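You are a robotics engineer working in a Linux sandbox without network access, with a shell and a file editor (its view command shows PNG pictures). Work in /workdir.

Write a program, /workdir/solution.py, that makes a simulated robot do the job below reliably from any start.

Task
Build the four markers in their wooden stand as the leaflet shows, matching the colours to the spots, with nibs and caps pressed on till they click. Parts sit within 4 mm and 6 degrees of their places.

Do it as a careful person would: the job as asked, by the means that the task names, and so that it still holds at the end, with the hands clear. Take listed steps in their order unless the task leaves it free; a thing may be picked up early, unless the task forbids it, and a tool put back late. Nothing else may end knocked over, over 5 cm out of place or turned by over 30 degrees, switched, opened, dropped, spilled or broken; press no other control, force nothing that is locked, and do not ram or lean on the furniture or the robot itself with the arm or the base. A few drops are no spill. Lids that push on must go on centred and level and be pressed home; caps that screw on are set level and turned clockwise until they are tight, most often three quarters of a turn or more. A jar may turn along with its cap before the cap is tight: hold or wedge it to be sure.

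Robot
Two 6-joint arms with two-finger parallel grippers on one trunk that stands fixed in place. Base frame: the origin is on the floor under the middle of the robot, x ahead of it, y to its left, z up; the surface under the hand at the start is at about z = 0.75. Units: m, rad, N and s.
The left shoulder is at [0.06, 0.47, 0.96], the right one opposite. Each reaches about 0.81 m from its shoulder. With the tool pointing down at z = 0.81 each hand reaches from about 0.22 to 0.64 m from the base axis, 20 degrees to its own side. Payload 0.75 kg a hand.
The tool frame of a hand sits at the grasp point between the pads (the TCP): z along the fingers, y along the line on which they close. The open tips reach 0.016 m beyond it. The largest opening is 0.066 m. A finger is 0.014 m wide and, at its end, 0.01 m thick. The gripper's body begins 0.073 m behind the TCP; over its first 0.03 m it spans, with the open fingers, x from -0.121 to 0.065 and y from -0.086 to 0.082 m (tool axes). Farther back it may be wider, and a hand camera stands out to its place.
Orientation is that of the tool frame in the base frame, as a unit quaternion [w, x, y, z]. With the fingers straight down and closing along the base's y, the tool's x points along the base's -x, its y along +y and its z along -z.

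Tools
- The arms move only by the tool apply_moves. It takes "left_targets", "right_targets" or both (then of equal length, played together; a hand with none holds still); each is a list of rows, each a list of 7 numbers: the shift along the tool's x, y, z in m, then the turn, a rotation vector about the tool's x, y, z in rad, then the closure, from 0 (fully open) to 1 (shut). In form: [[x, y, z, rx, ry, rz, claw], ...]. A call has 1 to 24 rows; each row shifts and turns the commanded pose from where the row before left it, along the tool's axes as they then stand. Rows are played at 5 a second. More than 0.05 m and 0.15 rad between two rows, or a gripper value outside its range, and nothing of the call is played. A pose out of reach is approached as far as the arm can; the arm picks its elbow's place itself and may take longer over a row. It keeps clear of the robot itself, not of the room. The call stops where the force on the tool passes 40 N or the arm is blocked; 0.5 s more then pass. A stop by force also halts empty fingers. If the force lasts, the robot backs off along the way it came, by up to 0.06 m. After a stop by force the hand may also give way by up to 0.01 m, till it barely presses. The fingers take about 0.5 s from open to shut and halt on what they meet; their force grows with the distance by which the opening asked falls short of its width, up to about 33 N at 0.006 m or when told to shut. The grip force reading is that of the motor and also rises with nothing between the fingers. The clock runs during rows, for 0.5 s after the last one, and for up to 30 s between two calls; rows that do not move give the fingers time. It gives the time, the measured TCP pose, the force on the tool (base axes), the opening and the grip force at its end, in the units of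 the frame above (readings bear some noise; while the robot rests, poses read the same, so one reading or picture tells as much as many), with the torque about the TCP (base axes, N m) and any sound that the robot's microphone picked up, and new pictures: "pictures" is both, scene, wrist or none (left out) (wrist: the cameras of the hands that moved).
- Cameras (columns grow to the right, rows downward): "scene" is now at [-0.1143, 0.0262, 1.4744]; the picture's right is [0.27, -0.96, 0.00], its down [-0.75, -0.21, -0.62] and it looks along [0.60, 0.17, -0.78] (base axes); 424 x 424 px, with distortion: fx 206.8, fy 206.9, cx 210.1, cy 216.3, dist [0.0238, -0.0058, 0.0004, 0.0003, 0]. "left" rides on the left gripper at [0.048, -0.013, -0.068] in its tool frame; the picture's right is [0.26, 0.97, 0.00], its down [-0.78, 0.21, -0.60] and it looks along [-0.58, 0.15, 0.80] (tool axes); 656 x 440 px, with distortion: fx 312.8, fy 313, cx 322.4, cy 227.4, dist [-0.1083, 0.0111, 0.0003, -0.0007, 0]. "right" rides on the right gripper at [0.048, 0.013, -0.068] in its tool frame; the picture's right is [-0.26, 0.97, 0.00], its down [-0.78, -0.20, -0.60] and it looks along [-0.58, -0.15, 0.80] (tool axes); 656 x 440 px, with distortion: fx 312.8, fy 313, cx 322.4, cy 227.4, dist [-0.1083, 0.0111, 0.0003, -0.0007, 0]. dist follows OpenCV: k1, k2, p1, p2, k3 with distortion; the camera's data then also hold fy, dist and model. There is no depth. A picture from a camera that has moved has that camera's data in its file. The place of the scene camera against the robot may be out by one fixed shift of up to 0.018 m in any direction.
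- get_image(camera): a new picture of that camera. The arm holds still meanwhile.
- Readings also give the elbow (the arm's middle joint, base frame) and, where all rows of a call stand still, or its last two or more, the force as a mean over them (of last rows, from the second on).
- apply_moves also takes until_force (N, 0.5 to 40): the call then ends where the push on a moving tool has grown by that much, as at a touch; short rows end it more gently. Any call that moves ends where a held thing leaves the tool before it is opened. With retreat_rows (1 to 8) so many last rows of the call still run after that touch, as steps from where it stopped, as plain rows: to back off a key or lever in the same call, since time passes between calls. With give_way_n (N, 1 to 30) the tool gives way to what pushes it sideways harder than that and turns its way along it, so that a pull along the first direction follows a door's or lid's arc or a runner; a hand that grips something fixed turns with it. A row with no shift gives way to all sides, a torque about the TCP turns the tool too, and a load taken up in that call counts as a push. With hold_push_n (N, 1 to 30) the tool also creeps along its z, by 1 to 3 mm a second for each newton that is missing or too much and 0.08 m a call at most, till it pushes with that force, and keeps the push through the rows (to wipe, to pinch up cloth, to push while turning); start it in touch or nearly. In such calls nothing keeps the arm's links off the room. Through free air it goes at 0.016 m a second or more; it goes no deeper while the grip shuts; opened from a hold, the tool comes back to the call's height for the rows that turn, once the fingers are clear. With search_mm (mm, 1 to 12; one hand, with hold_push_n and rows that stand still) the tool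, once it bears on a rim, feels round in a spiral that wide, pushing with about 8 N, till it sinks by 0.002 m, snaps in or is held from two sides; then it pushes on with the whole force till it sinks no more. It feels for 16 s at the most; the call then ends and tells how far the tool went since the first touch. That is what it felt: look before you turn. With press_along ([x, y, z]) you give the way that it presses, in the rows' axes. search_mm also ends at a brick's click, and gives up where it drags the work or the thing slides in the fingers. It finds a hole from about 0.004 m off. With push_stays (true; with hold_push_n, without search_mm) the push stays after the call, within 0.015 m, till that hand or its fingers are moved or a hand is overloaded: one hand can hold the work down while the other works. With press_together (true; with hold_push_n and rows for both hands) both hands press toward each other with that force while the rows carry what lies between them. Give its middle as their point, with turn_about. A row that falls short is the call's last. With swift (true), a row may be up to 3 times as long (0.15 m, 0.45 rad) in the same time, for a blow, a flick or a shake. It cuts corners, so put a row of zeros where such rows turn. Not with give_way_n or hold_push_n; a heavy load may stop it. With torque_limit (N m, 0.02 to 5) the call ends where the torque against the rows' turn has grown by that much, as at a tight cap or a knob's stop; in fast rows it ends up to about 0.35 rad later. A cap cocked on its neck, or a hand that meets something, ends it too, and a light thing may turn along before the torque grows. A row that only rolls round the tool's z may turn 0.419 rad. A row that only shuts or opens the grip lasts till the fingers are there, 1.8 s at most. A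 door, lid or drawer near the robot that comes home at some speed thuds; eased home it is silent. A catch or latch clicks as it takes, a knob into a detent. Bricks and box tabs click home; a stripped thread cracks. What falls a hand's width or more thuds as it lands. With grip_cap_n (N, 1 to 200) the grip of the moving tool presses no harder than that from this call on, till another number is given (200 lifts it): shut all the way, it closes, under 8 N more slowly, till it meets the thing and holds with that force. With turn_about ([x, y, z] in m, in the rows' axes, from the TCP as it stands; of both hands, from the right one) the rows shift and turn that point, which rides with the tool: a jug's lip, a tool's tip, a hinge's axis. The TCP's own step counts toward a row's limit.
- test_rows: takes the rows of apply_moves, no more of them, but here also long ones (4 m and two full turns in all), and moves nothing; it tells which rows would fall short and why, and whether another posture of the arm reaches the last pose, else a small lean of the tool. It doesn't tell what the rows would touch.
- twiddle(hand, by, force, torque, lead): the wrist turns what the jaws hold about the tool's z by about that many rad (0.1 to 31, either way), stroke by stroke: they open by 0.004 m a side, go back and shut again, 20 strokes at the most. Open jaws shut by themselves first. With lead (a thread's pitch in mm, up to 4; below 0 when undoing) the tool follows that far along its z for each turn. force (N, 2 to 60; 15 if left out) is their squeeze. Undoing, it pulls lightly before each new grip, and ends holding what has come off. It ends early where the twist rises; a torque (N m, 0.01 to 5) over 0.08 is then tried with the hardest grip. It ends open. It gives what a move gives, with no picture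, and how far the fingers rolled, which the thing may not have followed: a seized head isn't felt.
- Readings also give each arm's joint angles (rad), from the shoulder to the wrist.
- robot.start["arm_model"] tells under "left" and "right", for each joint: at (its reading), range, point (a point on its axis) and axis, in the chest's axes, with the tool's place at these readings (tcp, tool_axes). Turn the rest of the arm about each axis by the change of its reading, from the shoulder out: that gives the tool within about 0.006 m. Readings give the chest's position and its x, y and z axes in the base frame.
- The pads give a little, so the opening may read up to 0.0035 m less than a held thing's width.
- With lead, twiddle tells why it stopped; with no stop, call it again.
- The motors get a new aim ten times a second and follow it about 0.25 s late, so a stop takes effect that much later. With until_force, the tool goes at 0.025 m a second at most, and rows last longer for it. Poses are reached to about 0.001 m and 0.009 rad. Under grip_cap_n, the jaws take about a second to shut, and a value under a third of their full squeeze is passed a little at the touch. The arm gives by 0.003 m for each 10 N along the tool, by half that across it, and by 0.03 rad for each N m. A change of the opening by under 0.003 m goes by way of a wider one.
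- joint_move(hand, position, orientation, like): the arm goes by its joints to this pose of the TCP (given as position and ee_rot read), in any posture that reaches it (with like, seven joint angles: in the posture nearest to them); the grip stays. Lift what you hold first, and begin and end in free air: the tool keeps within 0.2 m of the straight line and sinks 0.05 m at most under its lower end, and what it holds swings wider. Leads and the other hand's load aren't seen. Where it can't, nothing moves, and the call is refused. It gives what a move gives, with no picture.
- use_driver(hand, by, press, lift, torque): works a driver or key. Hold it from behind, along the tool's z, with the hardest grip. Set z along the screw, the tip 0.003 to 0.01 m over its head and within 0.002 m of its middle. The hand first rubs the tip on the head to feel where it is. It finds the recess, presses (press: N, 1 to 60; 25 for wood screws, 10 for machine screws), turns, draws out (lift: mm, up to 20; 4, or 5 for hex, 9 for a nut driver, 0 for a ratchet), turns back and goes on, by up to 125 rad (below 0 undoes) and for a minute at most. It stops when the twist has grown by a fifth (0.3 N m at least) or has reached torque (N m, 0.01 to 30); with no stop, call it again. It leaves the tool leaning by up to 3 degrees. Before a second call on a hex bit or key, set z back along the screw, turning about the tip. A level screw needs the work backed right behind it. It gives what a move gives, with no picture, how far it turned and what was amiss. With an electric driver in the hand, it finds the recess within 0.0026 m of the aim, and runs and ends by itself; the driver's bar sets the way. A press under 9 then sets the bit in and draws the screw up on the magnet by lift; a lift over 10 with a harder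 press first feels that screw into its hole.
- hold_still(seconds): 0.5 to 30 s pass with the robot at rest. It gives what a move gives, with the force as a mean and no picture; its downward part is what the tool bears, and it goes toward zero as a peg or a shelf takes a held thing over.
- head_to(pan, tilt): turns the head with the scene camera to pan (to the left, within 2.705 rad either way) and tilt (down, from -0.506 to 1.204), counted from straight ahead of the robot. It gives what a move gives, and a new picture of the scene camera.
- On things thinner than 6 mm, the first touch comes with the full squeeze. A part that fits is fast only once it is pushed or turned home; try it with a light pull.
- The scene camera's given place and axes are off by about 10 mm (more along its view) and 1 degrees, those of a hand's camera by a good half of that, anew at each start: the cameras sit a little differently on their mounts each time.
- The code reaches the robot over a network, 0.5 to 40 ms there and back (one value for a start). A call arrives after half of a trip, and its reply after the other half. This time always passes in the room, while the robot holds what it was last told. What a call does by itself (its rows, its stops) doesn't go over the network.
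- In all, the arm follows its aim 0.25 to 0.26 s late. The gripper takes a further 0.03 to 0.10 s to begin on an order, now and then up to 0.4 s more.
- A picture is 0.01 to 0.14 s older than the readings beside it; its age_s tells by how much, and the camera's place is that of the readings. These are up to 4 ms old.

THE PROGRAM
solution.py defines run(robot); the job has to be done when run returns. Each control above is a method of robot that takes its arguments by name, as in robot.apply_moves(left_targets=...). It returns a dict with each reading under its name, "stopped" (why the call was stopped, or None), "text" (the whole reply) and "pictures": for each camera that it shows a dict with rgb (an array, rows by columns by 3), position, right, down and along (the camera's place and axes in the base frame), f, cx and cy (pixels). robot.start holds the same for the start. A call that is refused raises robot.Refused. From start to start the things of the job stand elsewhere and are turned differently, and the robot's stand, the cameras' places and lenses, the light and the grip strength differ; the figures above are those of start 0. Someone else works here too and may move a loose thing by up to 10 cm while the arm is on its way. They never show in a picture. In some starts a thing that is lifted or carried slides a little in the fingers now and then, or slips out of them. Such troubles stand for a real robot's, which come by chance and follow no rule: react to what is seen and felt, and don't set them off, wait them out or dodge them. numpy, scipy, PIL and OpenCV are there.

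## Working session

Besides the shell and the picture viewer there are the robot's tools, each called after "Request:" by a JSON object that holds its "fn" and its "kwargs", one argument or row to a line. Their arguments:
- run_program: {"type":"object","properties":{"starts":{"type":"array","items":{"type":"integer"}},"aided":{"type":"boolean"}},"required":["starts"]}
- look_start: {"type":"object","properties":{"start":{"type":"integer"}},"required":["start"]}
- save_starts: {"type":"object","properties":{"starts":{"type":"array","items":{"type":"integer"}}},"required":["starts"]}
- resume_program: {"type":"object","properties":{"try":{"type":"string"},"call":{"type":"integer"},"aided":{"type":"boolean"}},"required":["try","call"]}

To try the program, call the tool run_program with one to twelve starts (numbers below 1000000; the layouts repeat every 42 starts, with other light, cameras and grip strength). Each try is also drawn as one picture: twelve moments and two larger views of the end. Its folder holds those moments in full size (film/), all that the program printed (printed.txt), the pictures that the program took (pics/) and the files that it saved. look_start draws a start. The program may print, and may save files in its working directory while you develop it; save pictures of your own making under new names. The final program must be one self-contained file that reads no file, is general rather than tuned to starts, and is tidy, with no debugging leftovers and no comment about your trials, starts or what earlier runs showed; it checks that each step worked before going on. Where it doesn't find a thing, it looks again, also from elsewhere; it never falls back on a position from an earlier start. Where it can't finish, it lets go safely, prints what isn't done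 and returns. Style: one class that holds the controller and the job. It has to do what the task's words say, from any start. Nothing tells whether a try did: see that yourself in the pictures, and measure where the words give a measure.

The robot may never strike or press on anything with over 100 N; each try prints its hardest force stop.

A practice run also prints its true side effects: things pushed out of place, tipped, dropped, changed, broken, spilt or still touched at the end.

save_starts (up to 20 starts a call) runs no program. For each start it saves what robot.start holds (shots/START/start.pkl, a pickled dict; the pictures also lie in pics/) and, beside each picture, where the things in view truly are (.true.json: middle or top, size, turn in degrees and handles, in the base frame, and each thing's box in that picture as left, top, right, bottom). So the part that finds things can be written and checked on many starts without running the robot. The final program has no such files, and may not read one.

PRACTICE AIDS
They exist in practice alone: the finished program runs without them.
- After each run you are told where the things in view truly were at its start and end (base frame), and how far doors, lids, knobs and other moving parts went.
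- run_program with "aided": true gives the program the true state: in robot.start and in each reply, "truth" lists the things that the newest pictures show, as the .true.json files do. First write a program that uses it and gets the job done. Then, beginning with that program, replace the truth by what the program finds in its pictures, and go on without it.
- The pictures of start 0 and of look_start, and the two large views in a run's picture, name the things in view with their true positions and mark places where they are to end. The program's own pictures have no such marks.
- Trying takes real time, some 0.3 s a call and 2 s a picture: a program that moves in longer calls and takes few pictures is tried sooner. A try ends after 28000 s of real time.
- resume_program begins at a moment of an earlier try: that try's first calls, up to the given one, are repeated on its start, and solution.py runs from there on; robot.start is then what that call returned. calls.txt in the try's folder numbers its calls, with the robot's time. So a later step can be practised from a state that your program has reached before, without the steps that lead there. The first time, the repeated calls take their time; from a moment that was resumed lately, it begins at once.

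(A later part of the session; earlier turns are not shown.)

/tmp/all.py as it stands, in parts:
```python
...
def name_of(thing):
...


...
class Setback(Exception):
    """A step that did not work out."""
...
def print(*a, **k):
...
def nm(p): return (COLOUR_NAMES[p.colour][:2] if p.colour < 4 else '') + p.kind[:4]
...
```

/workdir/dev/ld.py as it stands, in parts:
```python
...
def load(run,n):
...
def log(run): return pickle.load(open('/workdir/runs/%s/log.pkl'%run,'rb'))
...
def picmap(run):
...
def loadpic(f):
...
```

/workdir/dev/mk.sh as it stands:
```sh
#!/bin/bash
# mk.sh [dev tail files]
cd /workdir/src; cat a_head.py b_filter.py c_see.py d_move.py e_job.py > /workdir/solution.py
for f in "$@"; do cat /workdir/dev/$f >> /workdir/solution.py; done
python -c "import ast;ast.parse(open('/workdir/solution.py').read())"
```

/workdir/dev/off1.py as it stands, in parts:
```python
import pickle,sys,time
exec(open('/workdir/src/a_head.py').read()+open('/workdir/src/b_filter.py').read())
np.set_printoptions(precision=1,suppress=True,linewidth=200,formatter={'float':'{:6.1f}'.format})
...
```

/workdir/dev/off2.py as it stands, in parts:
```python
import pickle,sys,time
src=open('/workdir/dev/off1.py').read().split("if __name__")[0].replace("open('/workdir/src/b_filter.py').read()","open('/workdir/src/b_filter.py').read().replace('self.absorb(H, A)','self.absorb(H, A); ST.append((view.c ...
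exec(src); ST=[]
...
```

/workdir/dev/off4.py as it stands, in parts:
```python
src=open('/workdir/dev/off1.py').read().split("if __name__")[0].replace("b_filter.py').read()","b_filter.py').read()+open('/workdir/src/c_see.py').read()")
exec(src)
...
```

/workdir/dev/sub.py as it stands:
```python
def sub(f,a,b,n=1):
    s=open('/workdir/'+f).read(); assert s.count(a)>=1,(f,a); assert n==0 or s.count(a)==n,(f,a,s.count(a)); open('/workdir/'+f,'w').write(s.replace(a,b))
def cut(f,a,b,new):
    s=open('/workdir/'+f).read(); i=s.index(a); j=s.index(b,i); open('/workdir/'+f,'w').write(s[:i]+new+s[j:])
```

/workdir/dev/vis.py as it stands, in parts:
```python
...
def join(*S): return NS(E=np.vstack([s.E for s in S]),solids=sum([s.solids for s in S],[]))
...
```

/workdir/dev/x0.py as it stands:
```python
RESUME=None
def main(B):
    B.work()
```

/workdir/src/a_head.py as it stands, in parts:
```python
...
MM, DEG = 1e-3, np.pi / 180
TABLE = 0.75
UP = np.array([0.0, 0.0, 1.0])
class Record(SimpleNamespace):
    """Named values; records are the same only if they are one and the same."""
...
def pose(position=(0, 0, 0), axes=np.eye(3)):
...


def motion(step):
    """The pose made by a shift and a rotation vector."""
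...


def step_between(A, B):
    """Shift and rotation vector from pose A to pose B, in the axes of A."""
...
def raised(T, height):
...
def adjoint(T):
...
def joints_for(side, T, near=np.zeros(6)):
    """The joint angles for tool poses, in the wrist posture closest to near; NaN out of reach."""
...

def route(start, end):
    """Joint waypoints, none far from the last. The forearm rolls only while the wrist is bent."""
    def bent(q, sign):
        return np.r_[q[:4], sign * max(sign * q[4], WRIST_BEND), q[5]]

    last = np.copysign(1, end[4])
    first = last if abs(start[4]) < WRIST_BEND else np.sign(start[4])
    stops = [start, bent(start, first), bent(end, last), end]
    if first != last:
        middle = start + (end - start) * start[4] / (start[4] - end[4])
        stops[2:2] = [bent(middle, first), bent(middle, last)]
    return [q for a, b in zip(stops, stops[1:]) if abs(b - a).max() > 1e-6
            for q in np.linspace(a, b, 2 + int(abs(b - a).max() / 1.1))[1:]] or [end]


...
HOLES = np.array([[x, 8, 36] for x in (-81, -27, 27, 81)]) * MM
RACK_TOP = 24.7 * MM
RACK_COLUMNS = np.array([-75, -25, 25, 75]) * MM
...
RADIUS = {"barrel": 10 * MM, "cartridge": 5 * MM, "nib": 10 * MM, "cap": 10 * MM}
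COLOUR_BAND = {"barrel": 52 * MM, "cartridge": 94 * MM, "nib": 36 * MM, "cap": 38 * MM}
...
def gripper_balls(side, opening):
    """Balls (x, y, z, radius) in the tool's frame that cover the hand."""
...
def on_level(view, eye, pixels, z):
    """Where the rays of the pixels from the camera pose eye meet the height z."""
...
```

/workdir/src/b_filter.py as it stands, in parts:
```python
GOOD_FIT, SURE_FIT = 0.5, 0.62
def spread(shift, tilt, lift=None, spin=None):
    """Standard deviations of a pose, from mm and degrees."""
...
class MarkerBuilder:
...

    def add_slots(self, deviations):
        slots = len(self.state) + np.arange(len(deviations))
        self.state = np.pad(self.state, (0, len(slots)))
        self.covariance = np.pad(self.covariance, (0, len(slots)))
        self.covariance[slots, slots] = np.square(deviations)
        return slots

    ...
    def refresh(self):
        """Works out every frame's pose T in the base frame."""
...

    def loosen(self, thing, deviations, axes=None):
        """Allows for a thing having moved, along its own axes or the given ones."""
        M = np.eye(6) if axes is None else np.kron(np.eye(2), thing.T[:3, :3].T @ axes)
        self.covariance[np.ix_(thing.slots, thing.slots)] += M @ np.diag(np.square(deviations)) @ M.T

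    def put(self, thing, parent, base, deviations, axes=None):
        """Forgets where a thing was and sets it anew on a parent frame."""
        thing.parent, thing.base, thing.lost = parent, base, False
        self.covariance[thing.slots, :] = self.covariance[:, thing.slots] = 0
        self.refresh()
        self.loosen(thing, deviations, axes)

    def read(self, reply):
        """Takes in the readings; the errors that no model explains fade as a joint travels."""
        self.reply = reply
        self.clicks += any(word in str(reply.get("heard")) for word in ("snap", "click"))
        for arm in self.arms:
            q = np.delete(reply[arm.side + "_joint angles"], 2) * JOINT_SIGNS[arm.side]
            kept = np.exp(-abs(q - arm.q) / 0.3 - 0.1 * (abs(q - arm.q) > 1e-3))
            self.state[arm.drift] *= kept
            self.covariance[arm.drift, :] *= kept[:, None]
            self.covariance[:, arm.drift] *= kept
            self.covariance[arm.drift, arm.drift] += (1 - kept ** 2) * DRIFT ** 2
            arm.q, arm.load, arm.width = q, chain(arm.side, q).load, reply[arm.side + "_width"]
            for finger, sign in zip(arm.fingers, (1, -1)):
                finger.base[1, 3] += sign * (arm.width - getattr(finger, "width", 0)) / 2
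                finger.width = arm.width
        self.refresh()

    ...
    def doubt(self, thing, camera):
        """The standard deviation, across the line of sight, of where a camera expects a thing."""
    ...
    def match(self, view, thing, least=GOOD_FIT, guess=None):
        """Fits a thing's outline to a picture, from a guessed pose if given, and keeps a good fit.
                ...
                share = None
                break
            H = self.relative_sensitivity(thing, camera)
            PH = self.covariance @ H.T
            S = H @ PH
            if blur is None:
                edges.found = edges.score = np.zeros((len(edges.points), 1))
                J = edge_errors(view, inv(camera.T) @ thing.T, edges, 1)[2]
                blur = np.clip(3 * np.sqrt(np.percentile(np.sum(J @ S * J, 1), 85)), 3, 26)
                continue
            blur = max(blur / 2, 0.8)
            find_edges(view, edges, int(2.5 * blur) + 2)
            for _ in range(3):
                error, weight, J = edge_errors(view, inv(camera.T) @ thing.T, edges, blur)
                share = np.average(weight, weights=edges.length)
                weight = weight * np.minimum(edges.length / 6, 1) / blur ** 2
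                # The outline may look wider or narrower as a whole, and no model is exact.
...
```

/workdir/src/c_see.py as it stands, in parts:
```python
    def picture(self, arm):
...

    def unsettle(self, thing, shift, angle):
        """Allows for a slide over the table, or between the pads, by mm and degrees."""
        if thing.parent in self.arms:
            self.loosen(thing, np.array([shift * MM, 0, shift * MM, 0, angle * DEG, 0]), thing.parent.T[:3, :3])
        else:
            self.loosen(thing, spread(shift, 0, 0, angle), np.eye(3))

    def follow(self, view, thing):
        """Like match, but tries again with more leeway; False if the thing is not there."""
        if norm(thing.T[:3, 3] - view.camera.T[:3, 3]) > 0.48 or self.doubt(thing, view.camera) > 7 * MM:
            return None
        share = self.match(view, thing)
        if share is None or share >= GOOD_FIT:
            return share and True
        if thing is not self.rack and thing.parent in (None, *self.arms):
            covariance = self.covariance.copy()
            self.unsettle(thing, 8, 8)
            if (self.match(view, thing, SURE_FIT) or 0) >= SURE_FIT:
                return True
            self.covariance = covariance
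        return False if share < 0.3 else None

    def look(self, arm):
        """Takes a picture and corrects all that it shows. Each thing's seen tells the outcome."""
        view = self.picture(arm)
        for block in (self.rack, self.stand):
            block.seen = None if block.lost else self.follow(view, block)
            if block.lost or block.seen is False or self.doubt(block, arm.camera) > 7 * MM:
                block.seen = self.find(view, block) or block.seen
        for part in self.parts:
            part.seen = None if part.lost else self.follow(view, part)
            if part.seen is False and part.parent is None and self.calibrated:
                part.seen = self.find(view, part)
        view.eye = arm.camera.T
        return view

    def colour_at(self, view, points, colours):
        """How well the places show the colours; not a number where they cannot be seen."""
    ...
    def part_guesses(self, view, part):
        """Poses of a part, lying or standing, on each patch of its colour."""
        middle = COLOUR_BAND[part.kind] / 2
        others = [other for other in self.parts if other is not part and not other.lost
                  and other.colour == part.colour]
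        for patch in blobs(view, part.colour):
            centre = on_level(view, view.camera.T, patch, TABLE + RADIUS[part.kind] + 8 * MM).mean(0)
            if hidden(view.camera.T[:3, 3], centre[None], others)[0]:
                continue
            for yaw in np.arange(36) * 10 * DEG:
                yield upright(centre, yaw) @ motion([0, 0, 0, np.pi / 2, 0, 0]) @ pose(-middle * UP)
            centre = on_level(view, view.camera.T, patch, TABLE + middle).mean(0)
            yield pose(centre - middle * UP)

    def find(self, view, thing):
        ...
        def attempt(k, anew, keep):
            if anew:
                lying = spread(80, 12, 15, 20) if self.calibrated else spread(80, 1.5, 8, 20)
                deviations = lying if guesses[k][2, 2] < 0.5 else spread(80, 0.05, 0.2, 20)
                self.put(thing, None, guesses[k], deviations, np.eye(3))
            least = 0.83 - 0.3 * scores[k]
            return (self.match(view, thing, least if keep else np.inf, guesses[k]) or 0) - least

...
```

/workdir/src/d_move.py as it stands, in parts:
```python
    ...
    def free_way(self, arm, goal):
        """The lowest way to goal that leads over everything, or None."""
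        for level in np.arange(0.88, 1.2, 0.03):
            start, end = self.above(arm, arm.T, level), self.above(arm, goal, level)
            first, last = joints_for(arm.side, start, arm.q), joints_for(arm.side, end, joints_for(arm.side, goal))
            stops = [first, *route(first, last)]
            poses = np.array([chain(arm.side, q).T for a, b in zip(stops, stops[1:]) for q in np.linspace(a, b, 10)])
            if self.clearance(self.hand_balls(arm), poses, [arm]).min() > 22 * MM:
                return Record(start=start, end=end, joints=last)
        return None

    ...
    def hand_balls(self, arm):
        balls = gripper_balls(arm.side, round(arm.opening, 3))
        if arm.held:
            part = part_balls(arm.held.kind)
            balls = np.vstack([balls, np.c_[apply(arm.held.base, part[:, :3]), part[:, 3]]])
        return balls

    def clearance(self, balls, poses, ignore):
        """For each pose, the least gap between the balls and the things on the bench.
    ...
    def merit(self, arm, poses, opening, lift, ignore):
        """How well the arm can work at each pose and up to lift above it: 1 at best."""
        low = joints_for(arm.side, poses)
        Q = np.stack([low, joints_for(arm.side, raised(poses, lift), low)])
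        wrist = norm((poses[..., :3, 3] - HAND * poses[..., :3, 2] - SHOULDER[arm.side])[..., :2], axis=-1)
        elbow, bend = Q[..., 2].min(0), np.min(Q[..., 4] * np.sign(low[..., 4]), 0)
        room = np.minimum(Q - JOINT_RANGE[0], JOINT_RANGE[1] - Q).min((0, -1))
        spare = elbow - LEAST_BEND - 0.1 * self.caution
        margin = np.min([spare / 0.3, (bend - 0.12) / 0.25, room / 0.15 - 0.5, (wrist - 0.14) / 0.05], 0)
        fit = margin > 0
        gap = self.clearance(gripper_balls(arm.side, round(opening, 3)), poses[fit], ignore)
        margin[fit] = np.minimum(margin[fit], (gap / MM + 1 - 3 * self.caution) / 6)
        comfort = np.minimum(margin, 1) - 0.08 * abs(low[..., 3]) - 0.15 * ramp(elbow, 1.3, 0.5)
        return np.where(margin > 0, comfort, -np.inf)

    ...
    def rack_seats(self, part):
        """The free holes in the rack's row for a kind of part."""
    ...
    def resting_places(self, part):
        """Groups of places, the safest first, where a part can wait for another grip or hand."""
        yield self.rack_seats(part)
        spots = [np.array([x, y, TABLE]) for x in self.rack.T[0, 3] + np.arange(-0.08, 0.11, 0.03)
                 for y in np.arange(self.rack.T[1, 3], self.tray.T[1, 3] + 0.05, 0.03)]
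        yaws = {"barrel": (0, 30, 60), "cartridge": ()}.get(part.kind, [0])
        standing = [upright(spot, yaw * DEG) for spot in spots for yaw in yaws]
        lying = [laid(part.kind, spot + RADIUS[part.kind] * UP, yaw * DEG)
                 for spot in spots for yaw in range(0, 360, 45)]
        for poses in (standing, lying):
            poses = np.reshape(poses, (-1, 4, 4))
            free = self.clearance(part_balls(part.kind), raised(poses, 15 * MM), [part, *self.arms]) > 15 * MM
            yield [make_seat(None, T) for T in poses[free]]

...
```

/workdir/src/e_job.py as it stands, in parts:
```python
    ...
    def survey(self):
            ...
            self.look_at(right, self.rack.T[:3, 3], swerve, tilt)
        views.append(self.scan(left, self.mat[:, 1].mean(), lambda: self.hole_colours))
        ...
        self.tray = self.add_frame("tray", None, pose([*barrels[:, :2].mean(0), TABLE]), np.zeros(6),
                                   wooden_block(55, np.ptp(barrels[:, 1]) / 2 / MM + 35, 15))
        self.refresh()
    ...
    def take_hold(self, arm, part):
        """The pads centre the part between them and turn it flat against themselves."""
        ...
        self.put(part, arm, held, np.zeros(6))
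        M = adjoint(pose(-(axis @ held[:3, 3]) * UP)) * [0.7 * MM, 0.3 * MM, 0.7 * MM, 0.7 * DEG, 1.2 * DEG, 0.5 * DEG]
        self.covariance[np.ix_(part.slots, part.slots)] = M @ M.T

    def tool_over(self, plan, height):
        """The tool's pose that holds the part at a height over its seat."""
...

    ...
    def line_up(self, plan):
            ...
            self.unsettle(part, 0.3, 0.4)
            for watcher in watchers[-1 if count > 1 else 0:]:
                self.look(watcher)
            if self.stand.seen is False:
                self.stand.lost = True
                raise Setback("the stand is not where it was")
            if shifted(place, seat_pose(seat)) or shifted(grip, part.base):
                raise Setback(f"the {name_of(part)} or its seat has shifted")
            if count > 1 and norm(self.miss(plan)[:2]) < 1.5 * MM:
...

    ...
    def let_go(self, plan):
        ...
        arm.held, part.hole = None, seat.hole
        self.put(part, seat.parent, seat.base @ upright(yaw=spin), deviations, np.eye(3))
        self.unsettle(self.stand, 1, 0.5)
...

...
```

Request:
{"fn": "run_program", "kwargs": {
  "starts": [174],
  "aided": true
}}

```text
start 174: the program ran to its end; ended at 105 s after 36 calls; force stops 0; side effects: none; picture: runs/026_start174/film.png
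truly, at the start (base frame, m): marker stand middle [0.561, 0.089, 0.768], turned 165.0 degrees; orange marker barrel middle [0.51, 0.328, 0.775], turned -83.0 degrees; orange ink cartridge middle [0.57, -0.105, 0.802], turned -90.0 degrees; purple marker barrel middle [0.512, 0.425, 0.775], turned -90.0 degrees; purple ink cartridge middle [0.57, -0.205, 0.802], turned -90.0 degrees; green marker barrel middle [0.512, 0.275, 0.775], turned -90.0 degrees; green ink cartridge middle [0.57, -0.055, 0.802], turned -90.0 degrees; blue marker barrel middle [0.512, 0.375, 0.775], turned -90.0 degrees; blue ink cartridge middle [0.57, -0.155, 0.802], turned -90.0 degrees; marker nib middle [0.51, -0.055, 0.797], turned -90.0 degrees; orange round cap middle [0.45, -0.205, 0.789], turned -90.0 degrees; marker nib middle [0.51, -0.105, 0.797], turned -90.0 degrees; purple round cap middle [0.45, -0.155, 0.789], turned -90.0 degrees; marker nib middle [0.51, -0.155, 0.797], turned -90.0 degrees; green round cap middle [0.45, -0.105, 0.789], turned -90.0 degrees; marker nib middle [0.51, -0.205, 0.797], turned -90.0 degrees
truly, at the end (base frame, m): marker stand middle [0.561, 0.089, 0.768], turned 165.0 degrees; orange marker barrel middle [0.51, 0.328, 0.775], turned -83.0 degrees; orange ink cartridge middle [0.57, -0.105, 0.802], turned -90.0 degrees; purple marker barrel middle [0.512, 0.425, 0.775], turned -90.0 degrees; purple ink cartridge middle [0.57, -0.205, 0.802], turned -90.0 degrees; green marker barrel middle [0.512, 0.275, 0.775], turned -90.0 degrees; green ink cartridge middle [0.57, -0.055, 0.802], turned -90.0 degrees; blue marker barrel middle [0.512, 0.375, 0.775], turned -90.0 degrees; blue ink cartridge middle [0.57, -0.155, 0.802], turned -90.0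 degrees; marker nib middle [0.51, -0.055, 0.797], turned -90.0 degrees; orange round cap middle [0.45, -0.205, 0.789], turned -90.0 degrees; marker nib middle [0.51, -0.105, 0.797], turned -90.0 degrees; purple round cap middle [0.45, -0.155, 0.789], turned -90.0 degrees; marker nib middle [0.51, -0.155, 0.797], turned -90.0 degrees; green round cap middle [0.45, -0.105, 0.789], turned -90.0 degrees; marker nib middle [0.51, -0.205, 0.797], turned -90.0 degrees
SUMMARY 0 z 0.9855421093191326
SUMMARY   [0.1, -0.09, 2.34, 0.0, -0.2, -0.01] [0.1, -0.1, 2.34, -0.0, -0.2, 0.01] [-0.5 -1.9 0.7] [0.2 -0.2 -0.1]
SUMMARY   [0.1, -0.27, 2.14, -0.01, 0.18, 0.01] [0.1, -0.3, 2.12, 0.0, 0.19, -0.0] [2.6 0.0 0.0] [0.1 0.2 0.1]
SUMMARY 0.01 z 0.9855467130915911
SUMMARY   [0.1, -0.1, 2.34, -0.11, -0.2, 0.1] [0.1, -0.1, 2.34, -0.09, -0.21, 0.09] [-0.7 3.6 -0.4] [-0.8 -0.3 -0.2]
SUMMARY   [0.1, -0.27, 2.14, 0.03, 0.2, -0.03] [0.1, -0.3, 2.12, 0.05, 0.19, -0.05] [3.6 -1.7 -0.2] [0.3 0.8 0.0]
SUMMARY 0.025 z 0.9855708816381736
SUMMARY   [0.1, -0.1, 2.34, -0.15, -0.2, 0.15] [0.1, -0.1, 2.34, -0.13, -0.21, 0.12] [-0.7 1.4 0.2] [-0.3 -0.3 -0.0]
SUMMARY   [0.1, -0.27, 2.14, 0.18, 0.18, -0.18] [0.1, -0.3, 2.12, 0.14, 0.19, -0.13] [2.7 2.0 0.5] [-0.5 0.3 -0.2]
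SUMMARY 0.05 z 0.9856571806135344
SUMMARY   [0.1, -0.1, 2.34, 2.9, 0.2, -2.91] [0.1, -0.1, 2.34, 2.89, 0.21, -2.9] [-0.5 -1.5 -0.2] [0.3 -0.0 0.0]
SUMMARY   [0.1, -0.26, 2.13, 0.22, 0.2, -0.22] [0.1, -0.3, 2.12, 0.26, 0.19, -0.26] [1.9 -0.8 1.5] [0.3 0.8 -0.0]
SUMMARY 0.09 z 0.9859147663504237
SUMMARY   [0.1, -0.09, 2.34, 2.71, 0.22, -2.71] [0.1, -0.1, 2.34, 2.71, 0.23, -2.72] [-0.7 1.6 0.8] [-0.2 -0.3 0.1]
SUMMARY   [0.1, -0.26, 2.14, 0.45, 0.2, -0.44] [0.1, -0.3, 2.12, 0.46, 0.2, -0.45] [1.7 -1.4 1.2] [0.2 0.2 0.1]
SUMMARY []
t=105 calls=36 cpu=1
```

```bash
cd /workdir/dev; python - <<'E'
from sub import *
# continuity of the wrist's posture
sub('src/a_head.py','''def route(start, end):''','''def joints_along(side, start, end, near=np.zeros(6)):
    """The joint angles at end, after a straight shift from start that keeps the tool's axes."""
    for T in np.linspace(start, end, 6):
        near = joints_for(side, T, near)
    return near


def route(start, end):''')
sub('src/d_move.py','''            first, last = joints_for(arm.side, start, arm.q), joints_for(arm.side, end, joints_for(arm.side, goal))
            stops''','''            first, last = joints_along(arm.side, arm.T, start, arm.q), joints_along(arm.side, goal, end)
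            if np.isnan([first, last]).any():
                break
            stops''')
# clearance along the way down
sub('src/d_move.py','''        fit = margin > 0
        gap = self.clearance(gripper_balls(arm.side, round(opening, 3)), poses[fit], ignore)
        margin[fit] = np.minimum(margin[fit], (gap / MM + 1 - 3 * self.caution) / 6)
''','''        for height in np.array([0, 15, 35]) * MM:
            fit = margin > 0
            gap = self.clearance(gripper_balls(arm.side, round(opening, 3)), raised(poses[fit], height), ignore)
            margin[fit] = np.minimum(margin[fit], (gap / MM + 1 - 3 * self.caution) / 6)
''')
# barrels in the tray
sub('src/c_see.py','''            centre = on_level(view, view.camera.T, patch, TABLE + RADIUS[part.kind] + 8 * MM).mean(0)
''','''            centre = on_level(view, view.camera.T, patch, floor + RADIUS[part.kind]).mean(0)
''')
sub('src/c_see.py','''        middle = COLOUR_BAND[part.kind] / 2
''','''        middle, floor = COLOUR_BAND[part.kind] / 2, TABLE + TRAY_FLOOR / (2 if self.calibrated else 1)
''')
sub('src/c_see.py','spread(80, 1.5, 8, 20)','spread(80, 1, 0.7, 20)')
sub('src/a_head.py','RACK_TOP = 24.7 * MM','RACK_TOP, TRAY_FLOOR = 24.7 * MM, 15 * MM')
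sub('src/e_job.py','/ 2 / MM + 35, 15))','/ 2 / MM + 35, TRAY_FLOOR / MM))')
cut('src/c_see.py','    def unsettle(','    def look(','''    def unsettle(self, thing, shift, angle):
        """Allows for a slide and a turn on the table, or between the pads, by mm and degrees."""
        if thing.parent in self.arms:
            self.loosen(thing, np.array([shift * MM, 0, shift * MM, 0, angle * DEG, 0]), thing.parent.T)
        else:
            self.loosen(thing, spread(shift, 0, 0, angle), pose(thing.T[:3, 3]))

    def rematch(self, view, thing, least):
        """Like match, for a thing that may have slid a little or swung round between the pads."""
        covariance, guess = self.covariance.copy(), None
        if thing.parent in self.arms:
            self.unsettle(thing, 6, 25)
            guess = max((thing.parent.T @ motion([0, 0, 0, 0, angle * DEG, 0]) @ thing.base
                         for angle in range(-45, 46, 15)), key=lambda T: self.match(view, thing, np.inf, T) or 0)
        else:
            self.unsettle(thing, 8, 8)
        if (self.match(view, thing, least, guess) or 0) >= least:
            return True
        self.covariance = covariance
        return False

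    def follow(self, view, thing):
        """Corrects a thing by a picture. True if it is seen, False if it is not there, else None."""
        if norm(thing.T[:3, 3] - view.camera.T[:3, 3]) > 0.48 or self.doubt(thing, view.camera) > 7 * MM:
            return None
        enough = SURE_FIT if thing.parent in self.arms else GOOD_FIT
        share = self.match(view, thing, enough)
        if share is None or share >= enough:
            return share and True
        loose = thing is not self.rack and thing.parent in (None, *self.arms)
        if loose and self.rematch(view, thing, max(SURE_FIT, share + 0.15)):
            return True
        if share >= GOOD_FIT:
            return bool(self.match(view, thing))
        return False if share < 0.3 else None

''')
cut('src/b_filter.py','    def loosen(','    def put(','''    def loosen(self, thing, deviations, about=None):
        """Allows for a thing having moved, along and about its own axes or those of a given pose."""
        M = deviations * (np.eye(6) if about is None else adjoint(inv(thing.T) @ about))
        self.covariance[np.ix_(thing.slots, thing.slots)] += M @ M.T

''')
cut('src/b_filter.py','    def put(','    def read(','''    def put(self, thing, parent, base, deviations):
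        """Forgets where a thing was and sets it anew on a parent frame; deviations in the base's axes."""
        thing.parent, thing.base, thing.lost = parent, base, False
        self.covariance[thing.slots, :] = self.covariance[:, thing.slots] = 0
        self.refresh()
        self.loosen(thing, deviations, pose(thing.T[:3, 3]))

''')
sub('src/c_see.py','deviations, np.eye(3))','deviations)')
sub('src/e_job.py','deviations, np.eye(3))','deviations)')
cut('src/e_job.py','        M = adjoint(pose(-(axis','    def tool_over','''        pinch = part.T @ pose(-(axis @ held[:3, 3]) * UP)
        self.loosen(part, np.array([0.7 * MM, 0.3 * MM, 0.7 * MM, 0.7 * DEG, 1.2 * DEG, 0.5 * DEG]), pinch)

''')
E
cat > ph.py <<'E'
# passive replay of each move; with P=deg the believed in-hand pose is pivoted before one look
from ld import *
import copy
P=float(os.environ.get('P',0)); SL=float(os.environ.get('SL',0)); rng=np.random.default_rng(1)
for run in sys.argv[1:]:
    L=[e for e in log(run) if e[1]!='refused']; PM=picmap(run)
    S=sorted(int(f[-7:-4]) for f in glob.glob('/workdir/runs/%s/s[0-9][0-9][0-9].pkl'%run))
    for n0,n1 in list(zip(S,S[1:]+[9999]))[:int(os.environ.get('M',99))]:
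        B=load(run,n0); B.verbose=0; B.overlay=None
        if not hasattr(B,'job'): continue
        plan=B.job; part,arm=plan.part,plan.arm; out=[]; k=0
        for n,name,kw,m in L:
            if not n0<n<=n1: continue
            if name=='get_image':
                B.robot=Record(n=n,truth=m['truth'],get_image=lambda camera:{'pictures':{camera:loadpic(PM[n])}})
                cam=B.arms[kw['camera']=='right']
                if not arm.held: B.look(cam); continue
                B.unsettle(part,.3,.4)
                B0=B
                if P or SL:
                    robot=B.robot; B.robot=None; B=copy.deepcopy(B0); B.robot=B0.robot=robot; B0.look(cam)
                    p=B.job.part; p.base=motion([SL*MM*rng.normal()/1.4,0,SL*MM*rng.normal()/1.4,0,P*DEG*rng.choice([-1,1]),0])@p.base; B.refresh()
                p=B.job.part; b0=p.base.copy(); B.look(B.arms[kw['camera']=='right'])
                d=step_between(part.base if B is not B0 else b0,p.base)
                out.append('%s%s%.0f/%.0f'%('h' if cam is arm else 'o','?YN'[(p.seen is not None)+(p.seen is False)],norm(d[:3])*1000,norm(d[3:])/DEG))
                B=B0; continue
            B.read(m); rows=kw.get(arm.side+'_targets')
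            if rows and rows[-1][6]==1 and not arm.held and part.hole is None: B.take_hold(arm,part)
            if rows and rows[-1][6]<1 and arm.held: break
        print(run[4:],n0,nm(part),' '.join(out),flush=True)
E
(python ph.py 023_start164 > /tmp/p0.txt 2>&1 &); M=3 python ph.py 023_start141; python ph.py 023_start165; cat /tmp/p0.txt
```

```text
start141 45 pubarr hY35/24 hY0/0 oY1/1
start141 66 pubarr 
start141 69 pubarr hY2/2 oY1/1 hY0/0 oY0/0 oY0/0
start165 39 orbarr hY2/1 hY0/0 oY0/0 hY0/0 oY0/0 oY0/0
start165 75 grbarr hY1/0 hY0/0 oY0/0 hY0/0 oY0/0 oY0/0
start165 112 grbarr hY1/1 hY0/0 oY0/0 hY0/0 oY0/1 oY0/0
start165 149 blbarr hY1/1 hY0/0 oY0/0 hY0/0 oY0/0 oY0/0
start165 183 pubarr hY1/0 hY0/0 oY0/0 hY0/0 oY0/0 oY0/0
start165 221 grcart hY1/0 hY0/0 oY1/0 hY0/0 oY0/0 oY0/0
start165 260 orcart hY1/0 hY0/0 oY0/1 hY0/0 oY0/0 oY0/0
start165 289 orcart hY1/1 hY0/0 oY1/0 hY0/0 oY0/0 oY0/0
start165 325 pucart hY1/1 hY0/1 oY1/1 hY0/0 oY0/0 oY0/0 oY0/0 oY0/0
start165 360 pucart hY1/0 hY1/1 oY1/0 hY1/0 oY1/0 oY0/0
start165 396 blcart hY1/1 hY1/0 oY1/0 hY0/0 oY1/0 oY0/0
start165 431 nib hY0/1 hY0/0 oY0/0 hY0/0 oY0/0 oY0/0 oY0/0
start165 466 nib hY1/1 hY0/0 oY0/0 hY0/0 oY0/0 oY0/0
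start165 501 nib hY0/1 hY0/0 oY0/0 hY0/0 oY0/0 oY0/0
start165 534 nib hY2/1 hY0/0 oY0/0 hY0/0 oY0/0 oY0/0
start165 567 nib hY1/1 hY0/0 oY0/0 hY0/0 oY0/0 oY0/0
start165 599 nib hY1/1 hY0/0 oY0/0 hY0/0 oY1/0 oY0/0
start165 635 nib hY1/1 hY0/0 oY0/0 hY0/0 oY0/0 oY0/1
start165 668 nib hY1/0 hY0/0 oY1/0 hY0/0 oY0/0 oY0/0 oY0/0
start165 706 orcap hY1/0 hY0/0 oY0/0 hY0/0 oY0/0 oY0/0 oY0/0
start165 744 orcap hY0/0 hY0/0 oY0/0 hY0/0 oY0/0 oY0/0
start165 780 pucap hY1/1 hY0/0 oY0/0 hY0/0 oY0/0 oY0/0
start165 810 pucap hY0/0 hY0/0 oY0/0 hY0/0 oY0/0 oY0/0
start165 845 blcap hY1/2 hY0/1 oY0/0 hY0/1 oY0/1 oY0/1
start165 878 grcap hY1/2 hY0/1 oY0/0 hY0/1 oY0/0 oY0/0
start164 40 orbarr hY1/1 hY0/0 oY0/0 hY0/0 oY0/0 oY0/0 oY0/0
start164 78 orbarr hY1/1 hY0/0 oY0/0 hY0/0 oY0/0 oY0/0
start164 115 grbarr hY1/0 hY0/0 oY0/0 hY0/0 oY0/0 oY0/0 oY0/0
start164 151 grbarr hY2/2 hY0/0 oY1/1 hY1/1 oY1/1 oY0/0
start164 187 pubarr hY1/1 hY0/0 oY1/0 hY0/0 oY0/0 oY0/0 oY0/0
start164 223 blbarr hY1/0 hY0/0 oY0/0 hY0/0 oY0/0 oY0/0
start164 257 blcart hY2/1 hY0/0 oY2/1 hY1/0 oY0/0 oY0/0 oY0/0
start164 298 pucart hY1/1 hY1/1 oY2/1 hY1/1 oY1/1 oY0/0
start164 336 orcart hY2/1 hY3/1 oY1/1 hY1/0 oY1/0 oY0/0
start164 374 grcart hY3/2 hY1/1 oY2/1 hY0/0 oY0/0 oY1/0 oY0/0
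start164 415 nib hY1/0 hY0/0 oY0/0 hY0/0 oY0/0 oY0/0
start164 451 nib hY0/1 hY0/0 oY1/1 hY0/0 oY0/1 oY0/0
start164 487 nib hY1/1 hY1/0 oY0/0 hY0/0 oY0/1 oY0/0
start164 522 nib hY1/3 hY0/0 oY0/1 hY0/0 oY0/0 oY0/0
start164 556 orcap hY1/2 hY1/1 oY5/2 hY3/2 oY0/0 oY1/0
start164 593 blcap hY1/0 hY0/1 oY0/0 hY0/1 oY0/0 oY0/0
start164 628 pucap hY1/1 hY0/0 oY0/0 hY0/0 oY0/0 oY0/0
start164 662 grcap hY1/0 hY0/0 oY0/0 hY0/0 oY0/0 oY0/0
```

```bash
cd /workdir/dev; (P=25 SL=2 python ph.py 023_start164 > /tmp/p0.txt 2>&1 &); P=6 SL=7 python ph.py 023_start164 | cut -d' ' -f2-; sleep 15; cat /tmp/p0.txt | cut -d' ' -f2-
```

```text
40 orbarr hY0/0 hY0/0 oY0/0 hY0/0 oY0/0 oY1/0 oY0/0
78 orbarr hY0/0 hY0/0 oY0/0 h?8/6 oY0/0 oY1/0
115 grbarr hY0/0 hY0/0 oY0/0 hN12/6 oY0/0 oY1/0 oY1/0
151 grbarr hY0/0 hY0/0 oY0/0 hY0/0 oY0/0 oY0/0
187 pubarr hY0/0 hN9/6 oY0/0 hY0/0 oY0/0 oY1/0 oY0/0
223 blbarr hY0/0 hY0/0 oY0/0 hY0/0 oN11/6 oN11/6
257 blcart hY2/2 hY1/2 oY7/1 hY1/2 oY0/0 oY0/0 oY4/0
298 pucart hY6/5 hY2/2 oY0/0 hY16/2 oY1/0 oY2/0
336 orcart hY3/4 hY6/3 oY1/0 hY2/1 oY0/0 oY0/0
374 grcart hY7/5 hY1/1 oY1/0 hY0/0 oY1/0 oY1/0 oY1/0
415 nib hY3/6 hY0/0 oY0/0 hY2/5 oY1/18 oY1/0
451 nib hN7/7 hY1/1 oY0/0 hY0/0 oY0/0 oY0/0
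487 nib hY0/2 hY0/1 oY0/0 hY1/1 oY0/1 oY1/0
522 nib hY0/2 hY0/0 oY0/0 hY0/0 oY0/0 oY1/0
556 orcap hY0/1 hY0/1 oY0/0 hY1/1 oY1/3 oY1/0
593 blcap hY2/3 hY3/4 oY0/1 hY0/2 oY0/1 oY0/1
628 pucap h?7/6 hN6/6 oY0/0 hN8/6 oY0/0 oY1/0
662 grcap hY1/7 hN7/6 oY0/0 h?3/6 oY0/4 oY1/7
40 orbarr hY0/0 hY0/0 oY0/0 hY0/0 oY0/0 oY0/0 oY0/0
78 orbarr hY0/0 hY0/0 oY0/0 hY0/0 oY0/0 oY1/0
115 grbarr hY0/0 hY0/0 oY1/0 hN32/25 oY0/0 oY1/0 oY1/0
151 grbarr hY0/0 hY0/0 oY0/0 hY0/0 oY0/0 oY0/0
187 pubarr hY0/0 hY0/0 oY1/0 hY0/0 oY0/0 oY1/0 oY0/0
223 blbarr hY0/0 hY0/0 oN23/25 hY0/0 oY0/0 oN22/25
257 blcart hY3/4 hY1/3 oY0/0 hY1/2 oY13/0 oY7/0 oY10/0
298 pucart hY1/2 hY3/3 oY0/0 hY3/3 oY0/0 oY8/0
336 orcart hY0/2 hY3/2 oY1/0 hY2/1 oY11/0 oY10/0
374 grcart hY14/5 hY1/0 oY1/0 hY0/1 oY16/0 oY9/0 oY10/0
415 nib h?11/25 hY0/0 oY0/0 hY0/0 oY0/0 oY1/0
451 nib hN10/26 hY1/1 oY0/0 hY0/0 oY0/1 oY0/0
487 nib hY0/2 hY1/1 oY0/0 hY1/1 oY0/1 oY1/0
522 nib hY0/2 hY0/0 oY0/0 hY0/0 oY0/0 oY1/0
556 orcap hY0/0 hY0/1 oY0/0 hY1/1 oY1/3 oY1/0
593 blcap hY1/3 hY0/2 oY0/1 hY0/2 oY0/1 oY0/1
628 pucap h?13/25 hN13/25 oY0/0 hN14/25 oY0/0 oY1/0
662 grcap hY0/0 hY0/0 oY0/2 h?10/25 oY0/3 oY0/1
```

```bash
cd /workdir/dev; python - <<'E'
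from sub import *
sub('src/c_see.py','np.percentile(np.sum(J @ S * J, 1), 85)','np.percentile(np.sum(J @ S * J, 1), 98)')
sub('src/c_see.py','max(SURE_FIT, share + 0.15)','max(GOOD_FIT + 0.05, share + 0.15)')
sub('dev/ph.py','''                B.unsettle(part,.3,.4)
''','''                B.unsettle(part,*((float(os.environ.get('U',.3)),.4) if cam is not arm else (.3,.4)))
''')
E
(U=5 P=25 SL=2 python ph.py 023_start164 > /tmp/p0.txt 2>&1 &); U=5 P=1 SL=9 python ph.py 023_start164 | cut -d' ' -f2-; sleep 15; cat /tmp/p0.txt | cut -d' ' -f2- | sed -n '6,10p'
```

```text
40 orbarr hY0/0 hY0/0 oY1/2 hY0/0 oY1/2 oY1/1 oY3/0
78 orbarr hY0/0 hY0/1 oY0/0 hN11/1 oY1/0 oY1/0
115 grbarr hY0/0 hY0/0 oY1/0 hN10/1 oY0/0 oY0/0 oY1/0
151 grbarr hY0/0 hY0/0 oY0/0 hN7/2 oY1/0 oY0/0
187 pubarr hY0/0 hN10/1 oY0/0 hY0/0 oY0/0 oY1/0 oY0/0
223 blbarr hY0/0 hY0/0 o?5/1 hY0/0 oN8/1 oN14/1
257 blcart hY2/2 hY1/2 oY8/0 hY1/2 oY0/0 oY0/0 oY3/0
298 pucart hY1/2 hY2/2 oY0/0 hY17/2 oY10/1 oY6/0
336 orcart hY2/1 hY2/0 oY5/0 hY3/1 oY1/0 oY2/0
374 grcart hY1/1 hY1/1 oY1/0 hY6/1 oY1/0 oY1/0 oY1/0
415 nib h?5/1 hY0/0 oY0/0 hY0/1 oY1/18 oY1/0
451 nib hN10/2 hY1/1 oN19/2 hN9/1 oY0/1 oY0/0
487 nib hN18/0 hY0/1 oY0/0 hY1/1 oY0/2 o?9/1
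522 nib hY0/2 hY0/0 oY0/0 hY0/0 oY1/1 oY1/0
556 orcap hY2/1 hY1/4 oY0/0 hY1/1 oY1/3 oY1/0
593 blcap hY1/3 hY0/1 oY0/1 hY0/2 oY0/1 oY2/1
628 pucap h?6/1 hN6/1 oY0/0 hN8/1 oY0/0 oY1/0
662 grcap hY0/0 hY0/0 oN21/1 hN7/1 oY0/4 oY0/1
223 blbarr hY0/0 hY0/0 oN23/25 hY0/0 oY0/0 oN22/25
257 blcart hY3/4 hY1/3 oY0/0 hY1/2 oY13/0 oY7/0 oY10/0
298 pucart hY1/2 hY3/3 oY0/0 hY3/3 oY0/0 oY8/0
336 orcart hY0/2 hY3/2 oY1/0 hY2/1 oY11/0 oY10/0
374 grcart hY14/5 hY1/0 oY1/0 hY0/1 oY16/0 oY9/0 oY10/0Traceback (most recent call last):
  File "<stdin>", line 2, in <module>
  File "/workdir/dev/sub.py", line 2, in sub
    s=open('/workdir/'+f).read(); assert s.count(a)>=1,(f,a); assert n==0 or s.count(a)==n,(f,a,s.count(a)); open('/workdir/'+f,'w').write(s.replace(a,b))
                                         ^^^^^^^^^^^^^
AssertionError: ('src/c_see.py', 'np.percentile(np.sum(J @ S * J, 1), 85)')
```

```bash
cd /workdir/dev; python - <<'E'
from sub import *
sub('src/b_filter.py','np.percentile(np.sum(J @ S * J, 1), 85)','np.percentile(np.sum(J @ S * J, 1), 98)')
sub('src/c_see.py','max(SURE_FIT, share + 0.15)','max(GOOD_FIT + 0.05, share + 0.15)')
sub('dev/ph.py','''                B.unsettle(part,.3,.4)
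''','''                B.unsettle(part,*((float(os.environ.get('U',.3)),.4) if cam is not arm else (.3,.4)))
''')
E
(U=5 P=25 SL=2 python ph.py 023_start164 > /tmp/p0.txt 2>&1 &); U=5 P=1 SL=9 python ph.py 023_start164 | cut -d' ' -f2-; sleep 15; cat /tmp/p0.txt | cut -d' ' -f2- | sed -n '6,10p'
```

```text
40 orbarr hY0/0 hY0/0 oY0/0 hY0/0 oY0/0 oY0/0 oY0/0
78 orbarr hY0/0 hY0/1 oY0/0 hN11/1 oY0/0 oY0/0
115 grbarr hY0/0 hY0/0 oY1/0 hN9/1 oY0/0 oY0/0 oY0/0
151 grbarr hY0/0 hY0/0 oY0/0 hN7/2 oY0/0 oY0/0
187 pubarr hY0/0 hN10/1 oY1/0 hY0/0 oY0/0 oY0/0 oY0/0
223 blbarr hY0/0 hY0/0 oY0/0 hY0/0 oY0/0 oY0/0
257 blcart hY3/2 hY1/2 oY0/0 hY1/2 oY13/0 oY0/0 oY1/0
298 pucart hY1/1 hY3/3 oY0/0 hY17/2 oY0/0 oY1/0
336 orcart hY2/1 hY2/0 oY0/0 hY6/1 oY0/0 oY0/0
374 grcart hY1/1 hY1/1 oY0/0 hY7/1 oY0/0 oY2/0 oY0/0
415 nib h?5/1 hY0/0 oY0/1 hY0/1 oY1/0 oY0/1
451 nib hY0/2 hY1/1 oY0/0 hN9/1 oY0/0 oY0/1
487 nib hY1/1 hY1/1 oY0/1 hY0/1 oY0/1 oY0/0
522 nib hY0/2 hY0/0 oY0/0 hY0/0 oY0/1 oY0/1
556 orcap hY2/1 hY1/4 oY0/1 hY1/1 oY0/1 oY0/1
593 blcap hY2/3 hY0/1 oY0/1 hY0/3 oY0/1 oY0/1
628 pucap h?6/1 hY0/1 oY0/1 hY1/1 oY0/1 oY0/1
662 grcap hY0/0 hY0/0 oY0/1 hY0/0 oY0/1 oY0/1
223 blbarr hY0/0 hY0/0 oY0/0 hY0/0 oY0/0 oY0/0
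257 blcart hY4/4 hY1/2 oY0/0 hY1/2 oY13/0 oY7/0 oY8/0
298 pucart hY1/2 hY2/2 oY0/0 hY3/3 oY0/0 oY0/0
336 orcart hY0/2 hY3/2 oY0/0 hY2/1 oY11/0 oY10/0
374 grcart hY14/5 hY1/0 oY0/0 hY0/1 oY16/0 oY8/0 oY0/0
```

```bash
cd /workdir/dev; python - <<'E'
from sub import *
sub('src/e_job.py','''            for watcher in watchers[-1 if count > 1 else 0:]:
                self.look(watcher)
''','''            for watcher in watchers[-1 if count > 1 else 0:]:
                if watcher is not arm:
                    self.loosen(part, spread(0, 0, lift=4))
                self.look(watcher)
            if part.seen is False and seat.parent:
                raise Setback(f"the {name_of(part)} cannot be made out in the hand")
''')
sub('src/d_move.py','''        yield self.rack_seats(part)
        spots =''','''        spots =''')
sub('src/d_move.py','''        for poses in (standing, lying):
            poses = np.reshape(poses, (-1, 4, 4))
''','''        if part.parent in self.arms and part.seen is False:
            standing = []
        else:
            yield self.rack_seats(part)
        for poses in (standing, lying):
            poses = np.reshape(poses, (-1, 4, 4))
''')
E
(python dry.py $(seq 0 2 41) > /tmp/d0.txt 2>&1 &) ; python dry.py $(seq 1 2 41) > /tmp/d1.txt 2>&1; sleep 5; cat /tmp/d0.txt /tmp/d1.txt | uniq | cut -c1-300 | grep -v "moves 16.*\[\]"; ./mk.sh tail.py x0.py
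```

```text
Still running in the background as job /tmp/bash_jobs.1000/c6e31f537a1c (pid 6311).
```

```bash
cat /tmp/bash_jobs.1000/c6e31f537a1c/stdout; grep -c moves /tmp/d0.txt /tmp/d1.txt; grep -h "moves 16" /tmp/d0.txt | head -3
```

```text
0 moves 16 calls 432 rows 1491 28s ["GAP -2 orbarr>['pubarr'] m0.86:line_up"]
6 moves 19 calls 502 rows 1707 49s ["GAP -3 grbarr>['blbarr'] m0.77:line_up", 'sing 0.04 dq4 -1.4 nib z0.94-0.91:line_up/travel']
14 moves 20 calls 546 rows 2031 90s []
16 moves 17 calls 482 rows 1794 30s ['sing 0.03 dq4 -0.9 nib z0.97-0.94:line_up/travel']
24 moves 17 calls 476 rows 1649 39s []
26 moves 16 calls 441 rows 1490 39s ["GAP -1 grbarr>['blbarr'] m0.47:line_up"]
30 moves 17 calls 504 rows 2006 53s []
32 moves 17 calls 460 rows 1540 37s []
34 moves 17 calls 496 rows 1817 35s []
38 moves 18 calls 485 rows 1703 42s ["GAP -1 pubarr>['grbarr'] m0.56:line_up"]
40 moves 17 calls 506 rows 2002 41s []
1 moves 16 calls 451 rows 1600 30s ['sing 0.07 dq4 0.7 nib z0.97-0.94:line_up/travel']
17 moves 17 calls 480 rows 1659 40s ['sing 0.03 dq4 1.3 pubarr z1.00-0.94:line_up/travel']
27 moves 19 calls 527 rows 1809 52s ["GAP -4 blcart>['palm'] m1.49:line_up"]
29 moves 16 calls 488 rows 1882 42s ['sing 0.08 dq4 0.5 nib z0.94-0.90:line_up']
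31 moves 17 calls 474 rows 1748 54s []
33 moves 16 calls 499 rows 2180 44s ['sing 0.07 dq4 -1.4 empty z0.92-0.96:pick/travel']
35 moves 17 calls 479 rows 1719 54s ['sing 0.01 dq4 -0.2 nib z0.80-0.90:line_up/travel']
37 moves 17 calls 467 rows 1597 34s []
39 moves 24 calls 637 rows 2289 132s ["GAP -3 grbarr>['pubarr'] m0.75:line_up", 'sing 0.05 dq4 -0.7 nib z0.80-0.94:line_up/travel']
41 moves 18 calls 511 rows 1945 51s []
/tmp/d0.txt:21
/tmp/d1.txt:21
0 moves 16 calls 432 rows 1491 28s ["GAP -2 orbarr>['pubarr'] m0.86:line_up"]
2 moves 16 calls 420 rows 1413 28s []
4 moves 16 calls 460 rows 1734 30s []
```

```bash
cd /workdir/dev; python - <<'E'
from sub import *
sub('src/d_move.py','''        balls = gripper_balls(arm.side, round(arm.opening, 3))
''','''        balls = gripper_balls(arm.side, round(arm.opening or arm.width, 3))
''')
E
python dry.py 0 26 | cut -c1-200; ./mk.sh tail.py x0.py
```

```text
0 moves 16 calls 432 rows 1491 39s []
26 moves 16 calls 441 rows 1490 40s []
```

Request:
{"fn": "run_program", "kwargs": {
  "starts": [141,207],
  "aided": true
}}

```text
start 141: the program ran to its end; ended at 1284 s after 897 calls; force stops 0; side effects: none; picture: runs/027_start141/film.png
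truly, at the start (base frame, m): marker stand middle [0.288, 0.229, 0.768], turned -104.0 degrees; orange marker barrel middle [0.362, 0.425, 0.775], turned -90.0 degrees; orange ink cartridge middle [0.42, -0.005, 0.802], turned -90.0 degrees; purple marker barrel middle [0.364, 0.516, 0.775], turned -84.0 degrees; purple ink cartridge middle [0.42, -0.105, 0.802], turned -90.0 degrees; green marker barrel middle [0.357, 0.383, 0.775], turned -94.0 degrees; green ink cartridge middle [0.42, 0.045, 0.802], turned -90.0 degrees; blue marker barrel middle [0.362, 0.475, 0.775], turned -90.0 degrees; blue ink cartridge middle [0.42, -0.055, 0.802], turned -90.0 degrees; marker nib middle [0.36, 0.045, 0.797], turned -90.0 degrees; orange round cap middle [0.3, -0.105, 0.789], turned -90.0 degrees; marker nib middle [0.36, -0.005, 0.797], turned -90.0 degrees; purple round cap middle [0.3, -0.055, 0.789], turned -90.0 degrees; marker nib middle [0.36, -0.055, 0.797], turned -90.0 degrees; green round cap middle [0.3, -0.005, 0.789], turned -90.0 degrees; marker nib middle [0.36, -0.105, 0.797], turned -90.0 degrees
truly, at the end (base frame, m): marker stand middle [0.294, 0.215, 0.768], turned -103.0 degrees; orange marker barrel middle [0.32, 0.293, 0.802], turned 167.0 degrees; purple marker barrel middle [0.307, 0.24, 0.802], turned -103.0 degrees; green marker barrel middle [0.296, 0.188, 0.802], turned 77.0 degrees; blue marker barrel middle [0.283, 0.135, 0.802], turned 77.0 degrees; orange round cap middle [0.32, 0.293, 0.883], turned 76.0 degrees; marker nib middle [0.32, 0.293, 0.865], turned 150.0 degrees; purple round cap middle [0.307, 0.24, 0.883], turned -61.0 degrees; marker nib middle [0.307, 0.24, 0.865], turned 174.0 degrees; green round cap middle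 [0.296, 0.188, 0.883], turned 77.0 degrees; blue round cap middle [0.283, 0.135, 0.883], turned -58.0 degrees; hand wheel middle [0.29, -0.676, 0.78], turned -131.0 degrees; crimper frame middle [0.333, -0.485, 0.803], turned -90.0 degrees; rubber roller middle [0.365, -0.691, 0.773], turned 180.0 degrees; wooden pumpkin middle [0.31, 0.68, 0.775], turned -90.0 degrees; tall tree middle [0.442, 0.666, 0.809], turned -90.0 degrees
SUMMARY ['#77 the left arm fell short', '#98 the left arm fell short', '#122 the left arm fell short', '#264 the left arm fell short', '#285 the left arm fell short', '#303 the left arm fell short']
t=1284 calls=897 cpu=150

start 207: the program ran to its end; ended at 1402 s after 994 calls; force stops 0; side effects: none; picture: runs/027_start207/film.png
truly, at the start (base frame, m): marker stand middle [0.576, 0.118, 0.768], turned -66.0 degrees; orange marker barrel middle [0.515, 0.324, 0.775], turned -92.0 degrees; orange ink cartridge middle [0.57, -0.105, 0.802], turned -90.0 degrees; purple marker barrel middle [0.508, 0.423, 0.775], turned -91.0 degrees; purple ink cartridge middle [0.57, -0.205, 0.802], turned -90.0 degrees; green marker barrel middle [0.506, 0.267, 0.775], turned -92.0 degrees; green ink cartridge middle [0.57, -0.055, 0.802], turned -90.0 degrees; blue marker barrel middle [0.507, 0.378, 0.775], turned -89.0 degrees; blue ink cartridge middle [0.57, -0.155, 0.802], turned -90.0 degrees; marker nib middle [0.51, -0.055, 0.797], turned -90.0 degrees; orange round cap middle [0.45, -0.205, 0.789], turned -90.0 degrees; marker nib middle [0.51, -0.105, 0.797], turned -90.0 degrees; purple round cap middle [0.45, -0.155, 0.789], turned -90.0 degrees; marker nib middle [0.51, -0.155, 0.797], turned -90.0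 degrees; green round cap middle [0.45, -0.105, 0.789], turned -90.0 degrees; marker nib middle [0.51, -0.205, 0.797], turned -90.0 degrees
truly, at the end (base frame, m): marker stand middle [0.578, 0.117, 0.768], turned -66.0 degrees; orange marker barrel middle [0.553, 0.194, 0.802], turned -156.0 degrees; purple marker barrel middle [0.575, 0.145, 0.802], turned -68.0 degrees; green marker barrel middle [0.597, 0.095, 0.802], turned -156.0 degrees; blue marker barrel middle [0.618, 0.046, 0.802], turned -156.0 degrees; orange round cap middle [0.553, 0.194, 0.883], turned 39.0 degrees; marker nib middle [0.597, 0.095, 0.865], turned -97.0 degrees; purple round cap middle [0.575, 0.145, 0.883], turned -98.0 degrees; green round cap middle [0.597, 0.095, 0.883], turned -96.0 degrees; marker nib middle [0.618, 0.046, 0.865], turned -141.0 degrees; blue round cap middle [0.618, 0.046, 0.883], turned -51.0 degrees; wooden pumpkin middle [0.46, 0.58, 0.775], turned -90.0 degrees; wooden pumpkin middle [0.46, 0.64, 0.775], turned -90.0 degrees; crimper frame middle [0.483, -0.585, 0.803], turned -90.0 degrees; plywood bat middle [0.508, 0.572, 0.772], turned -90.0 degrees; bearing cap middle [0.455, -0.45, 0.759], turned -90.0 degrees
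SUMMARY ['#44 a part of the kit was not found', '#88 a part of the kit was not found']
t=1402 calls=994 cpu=232
```

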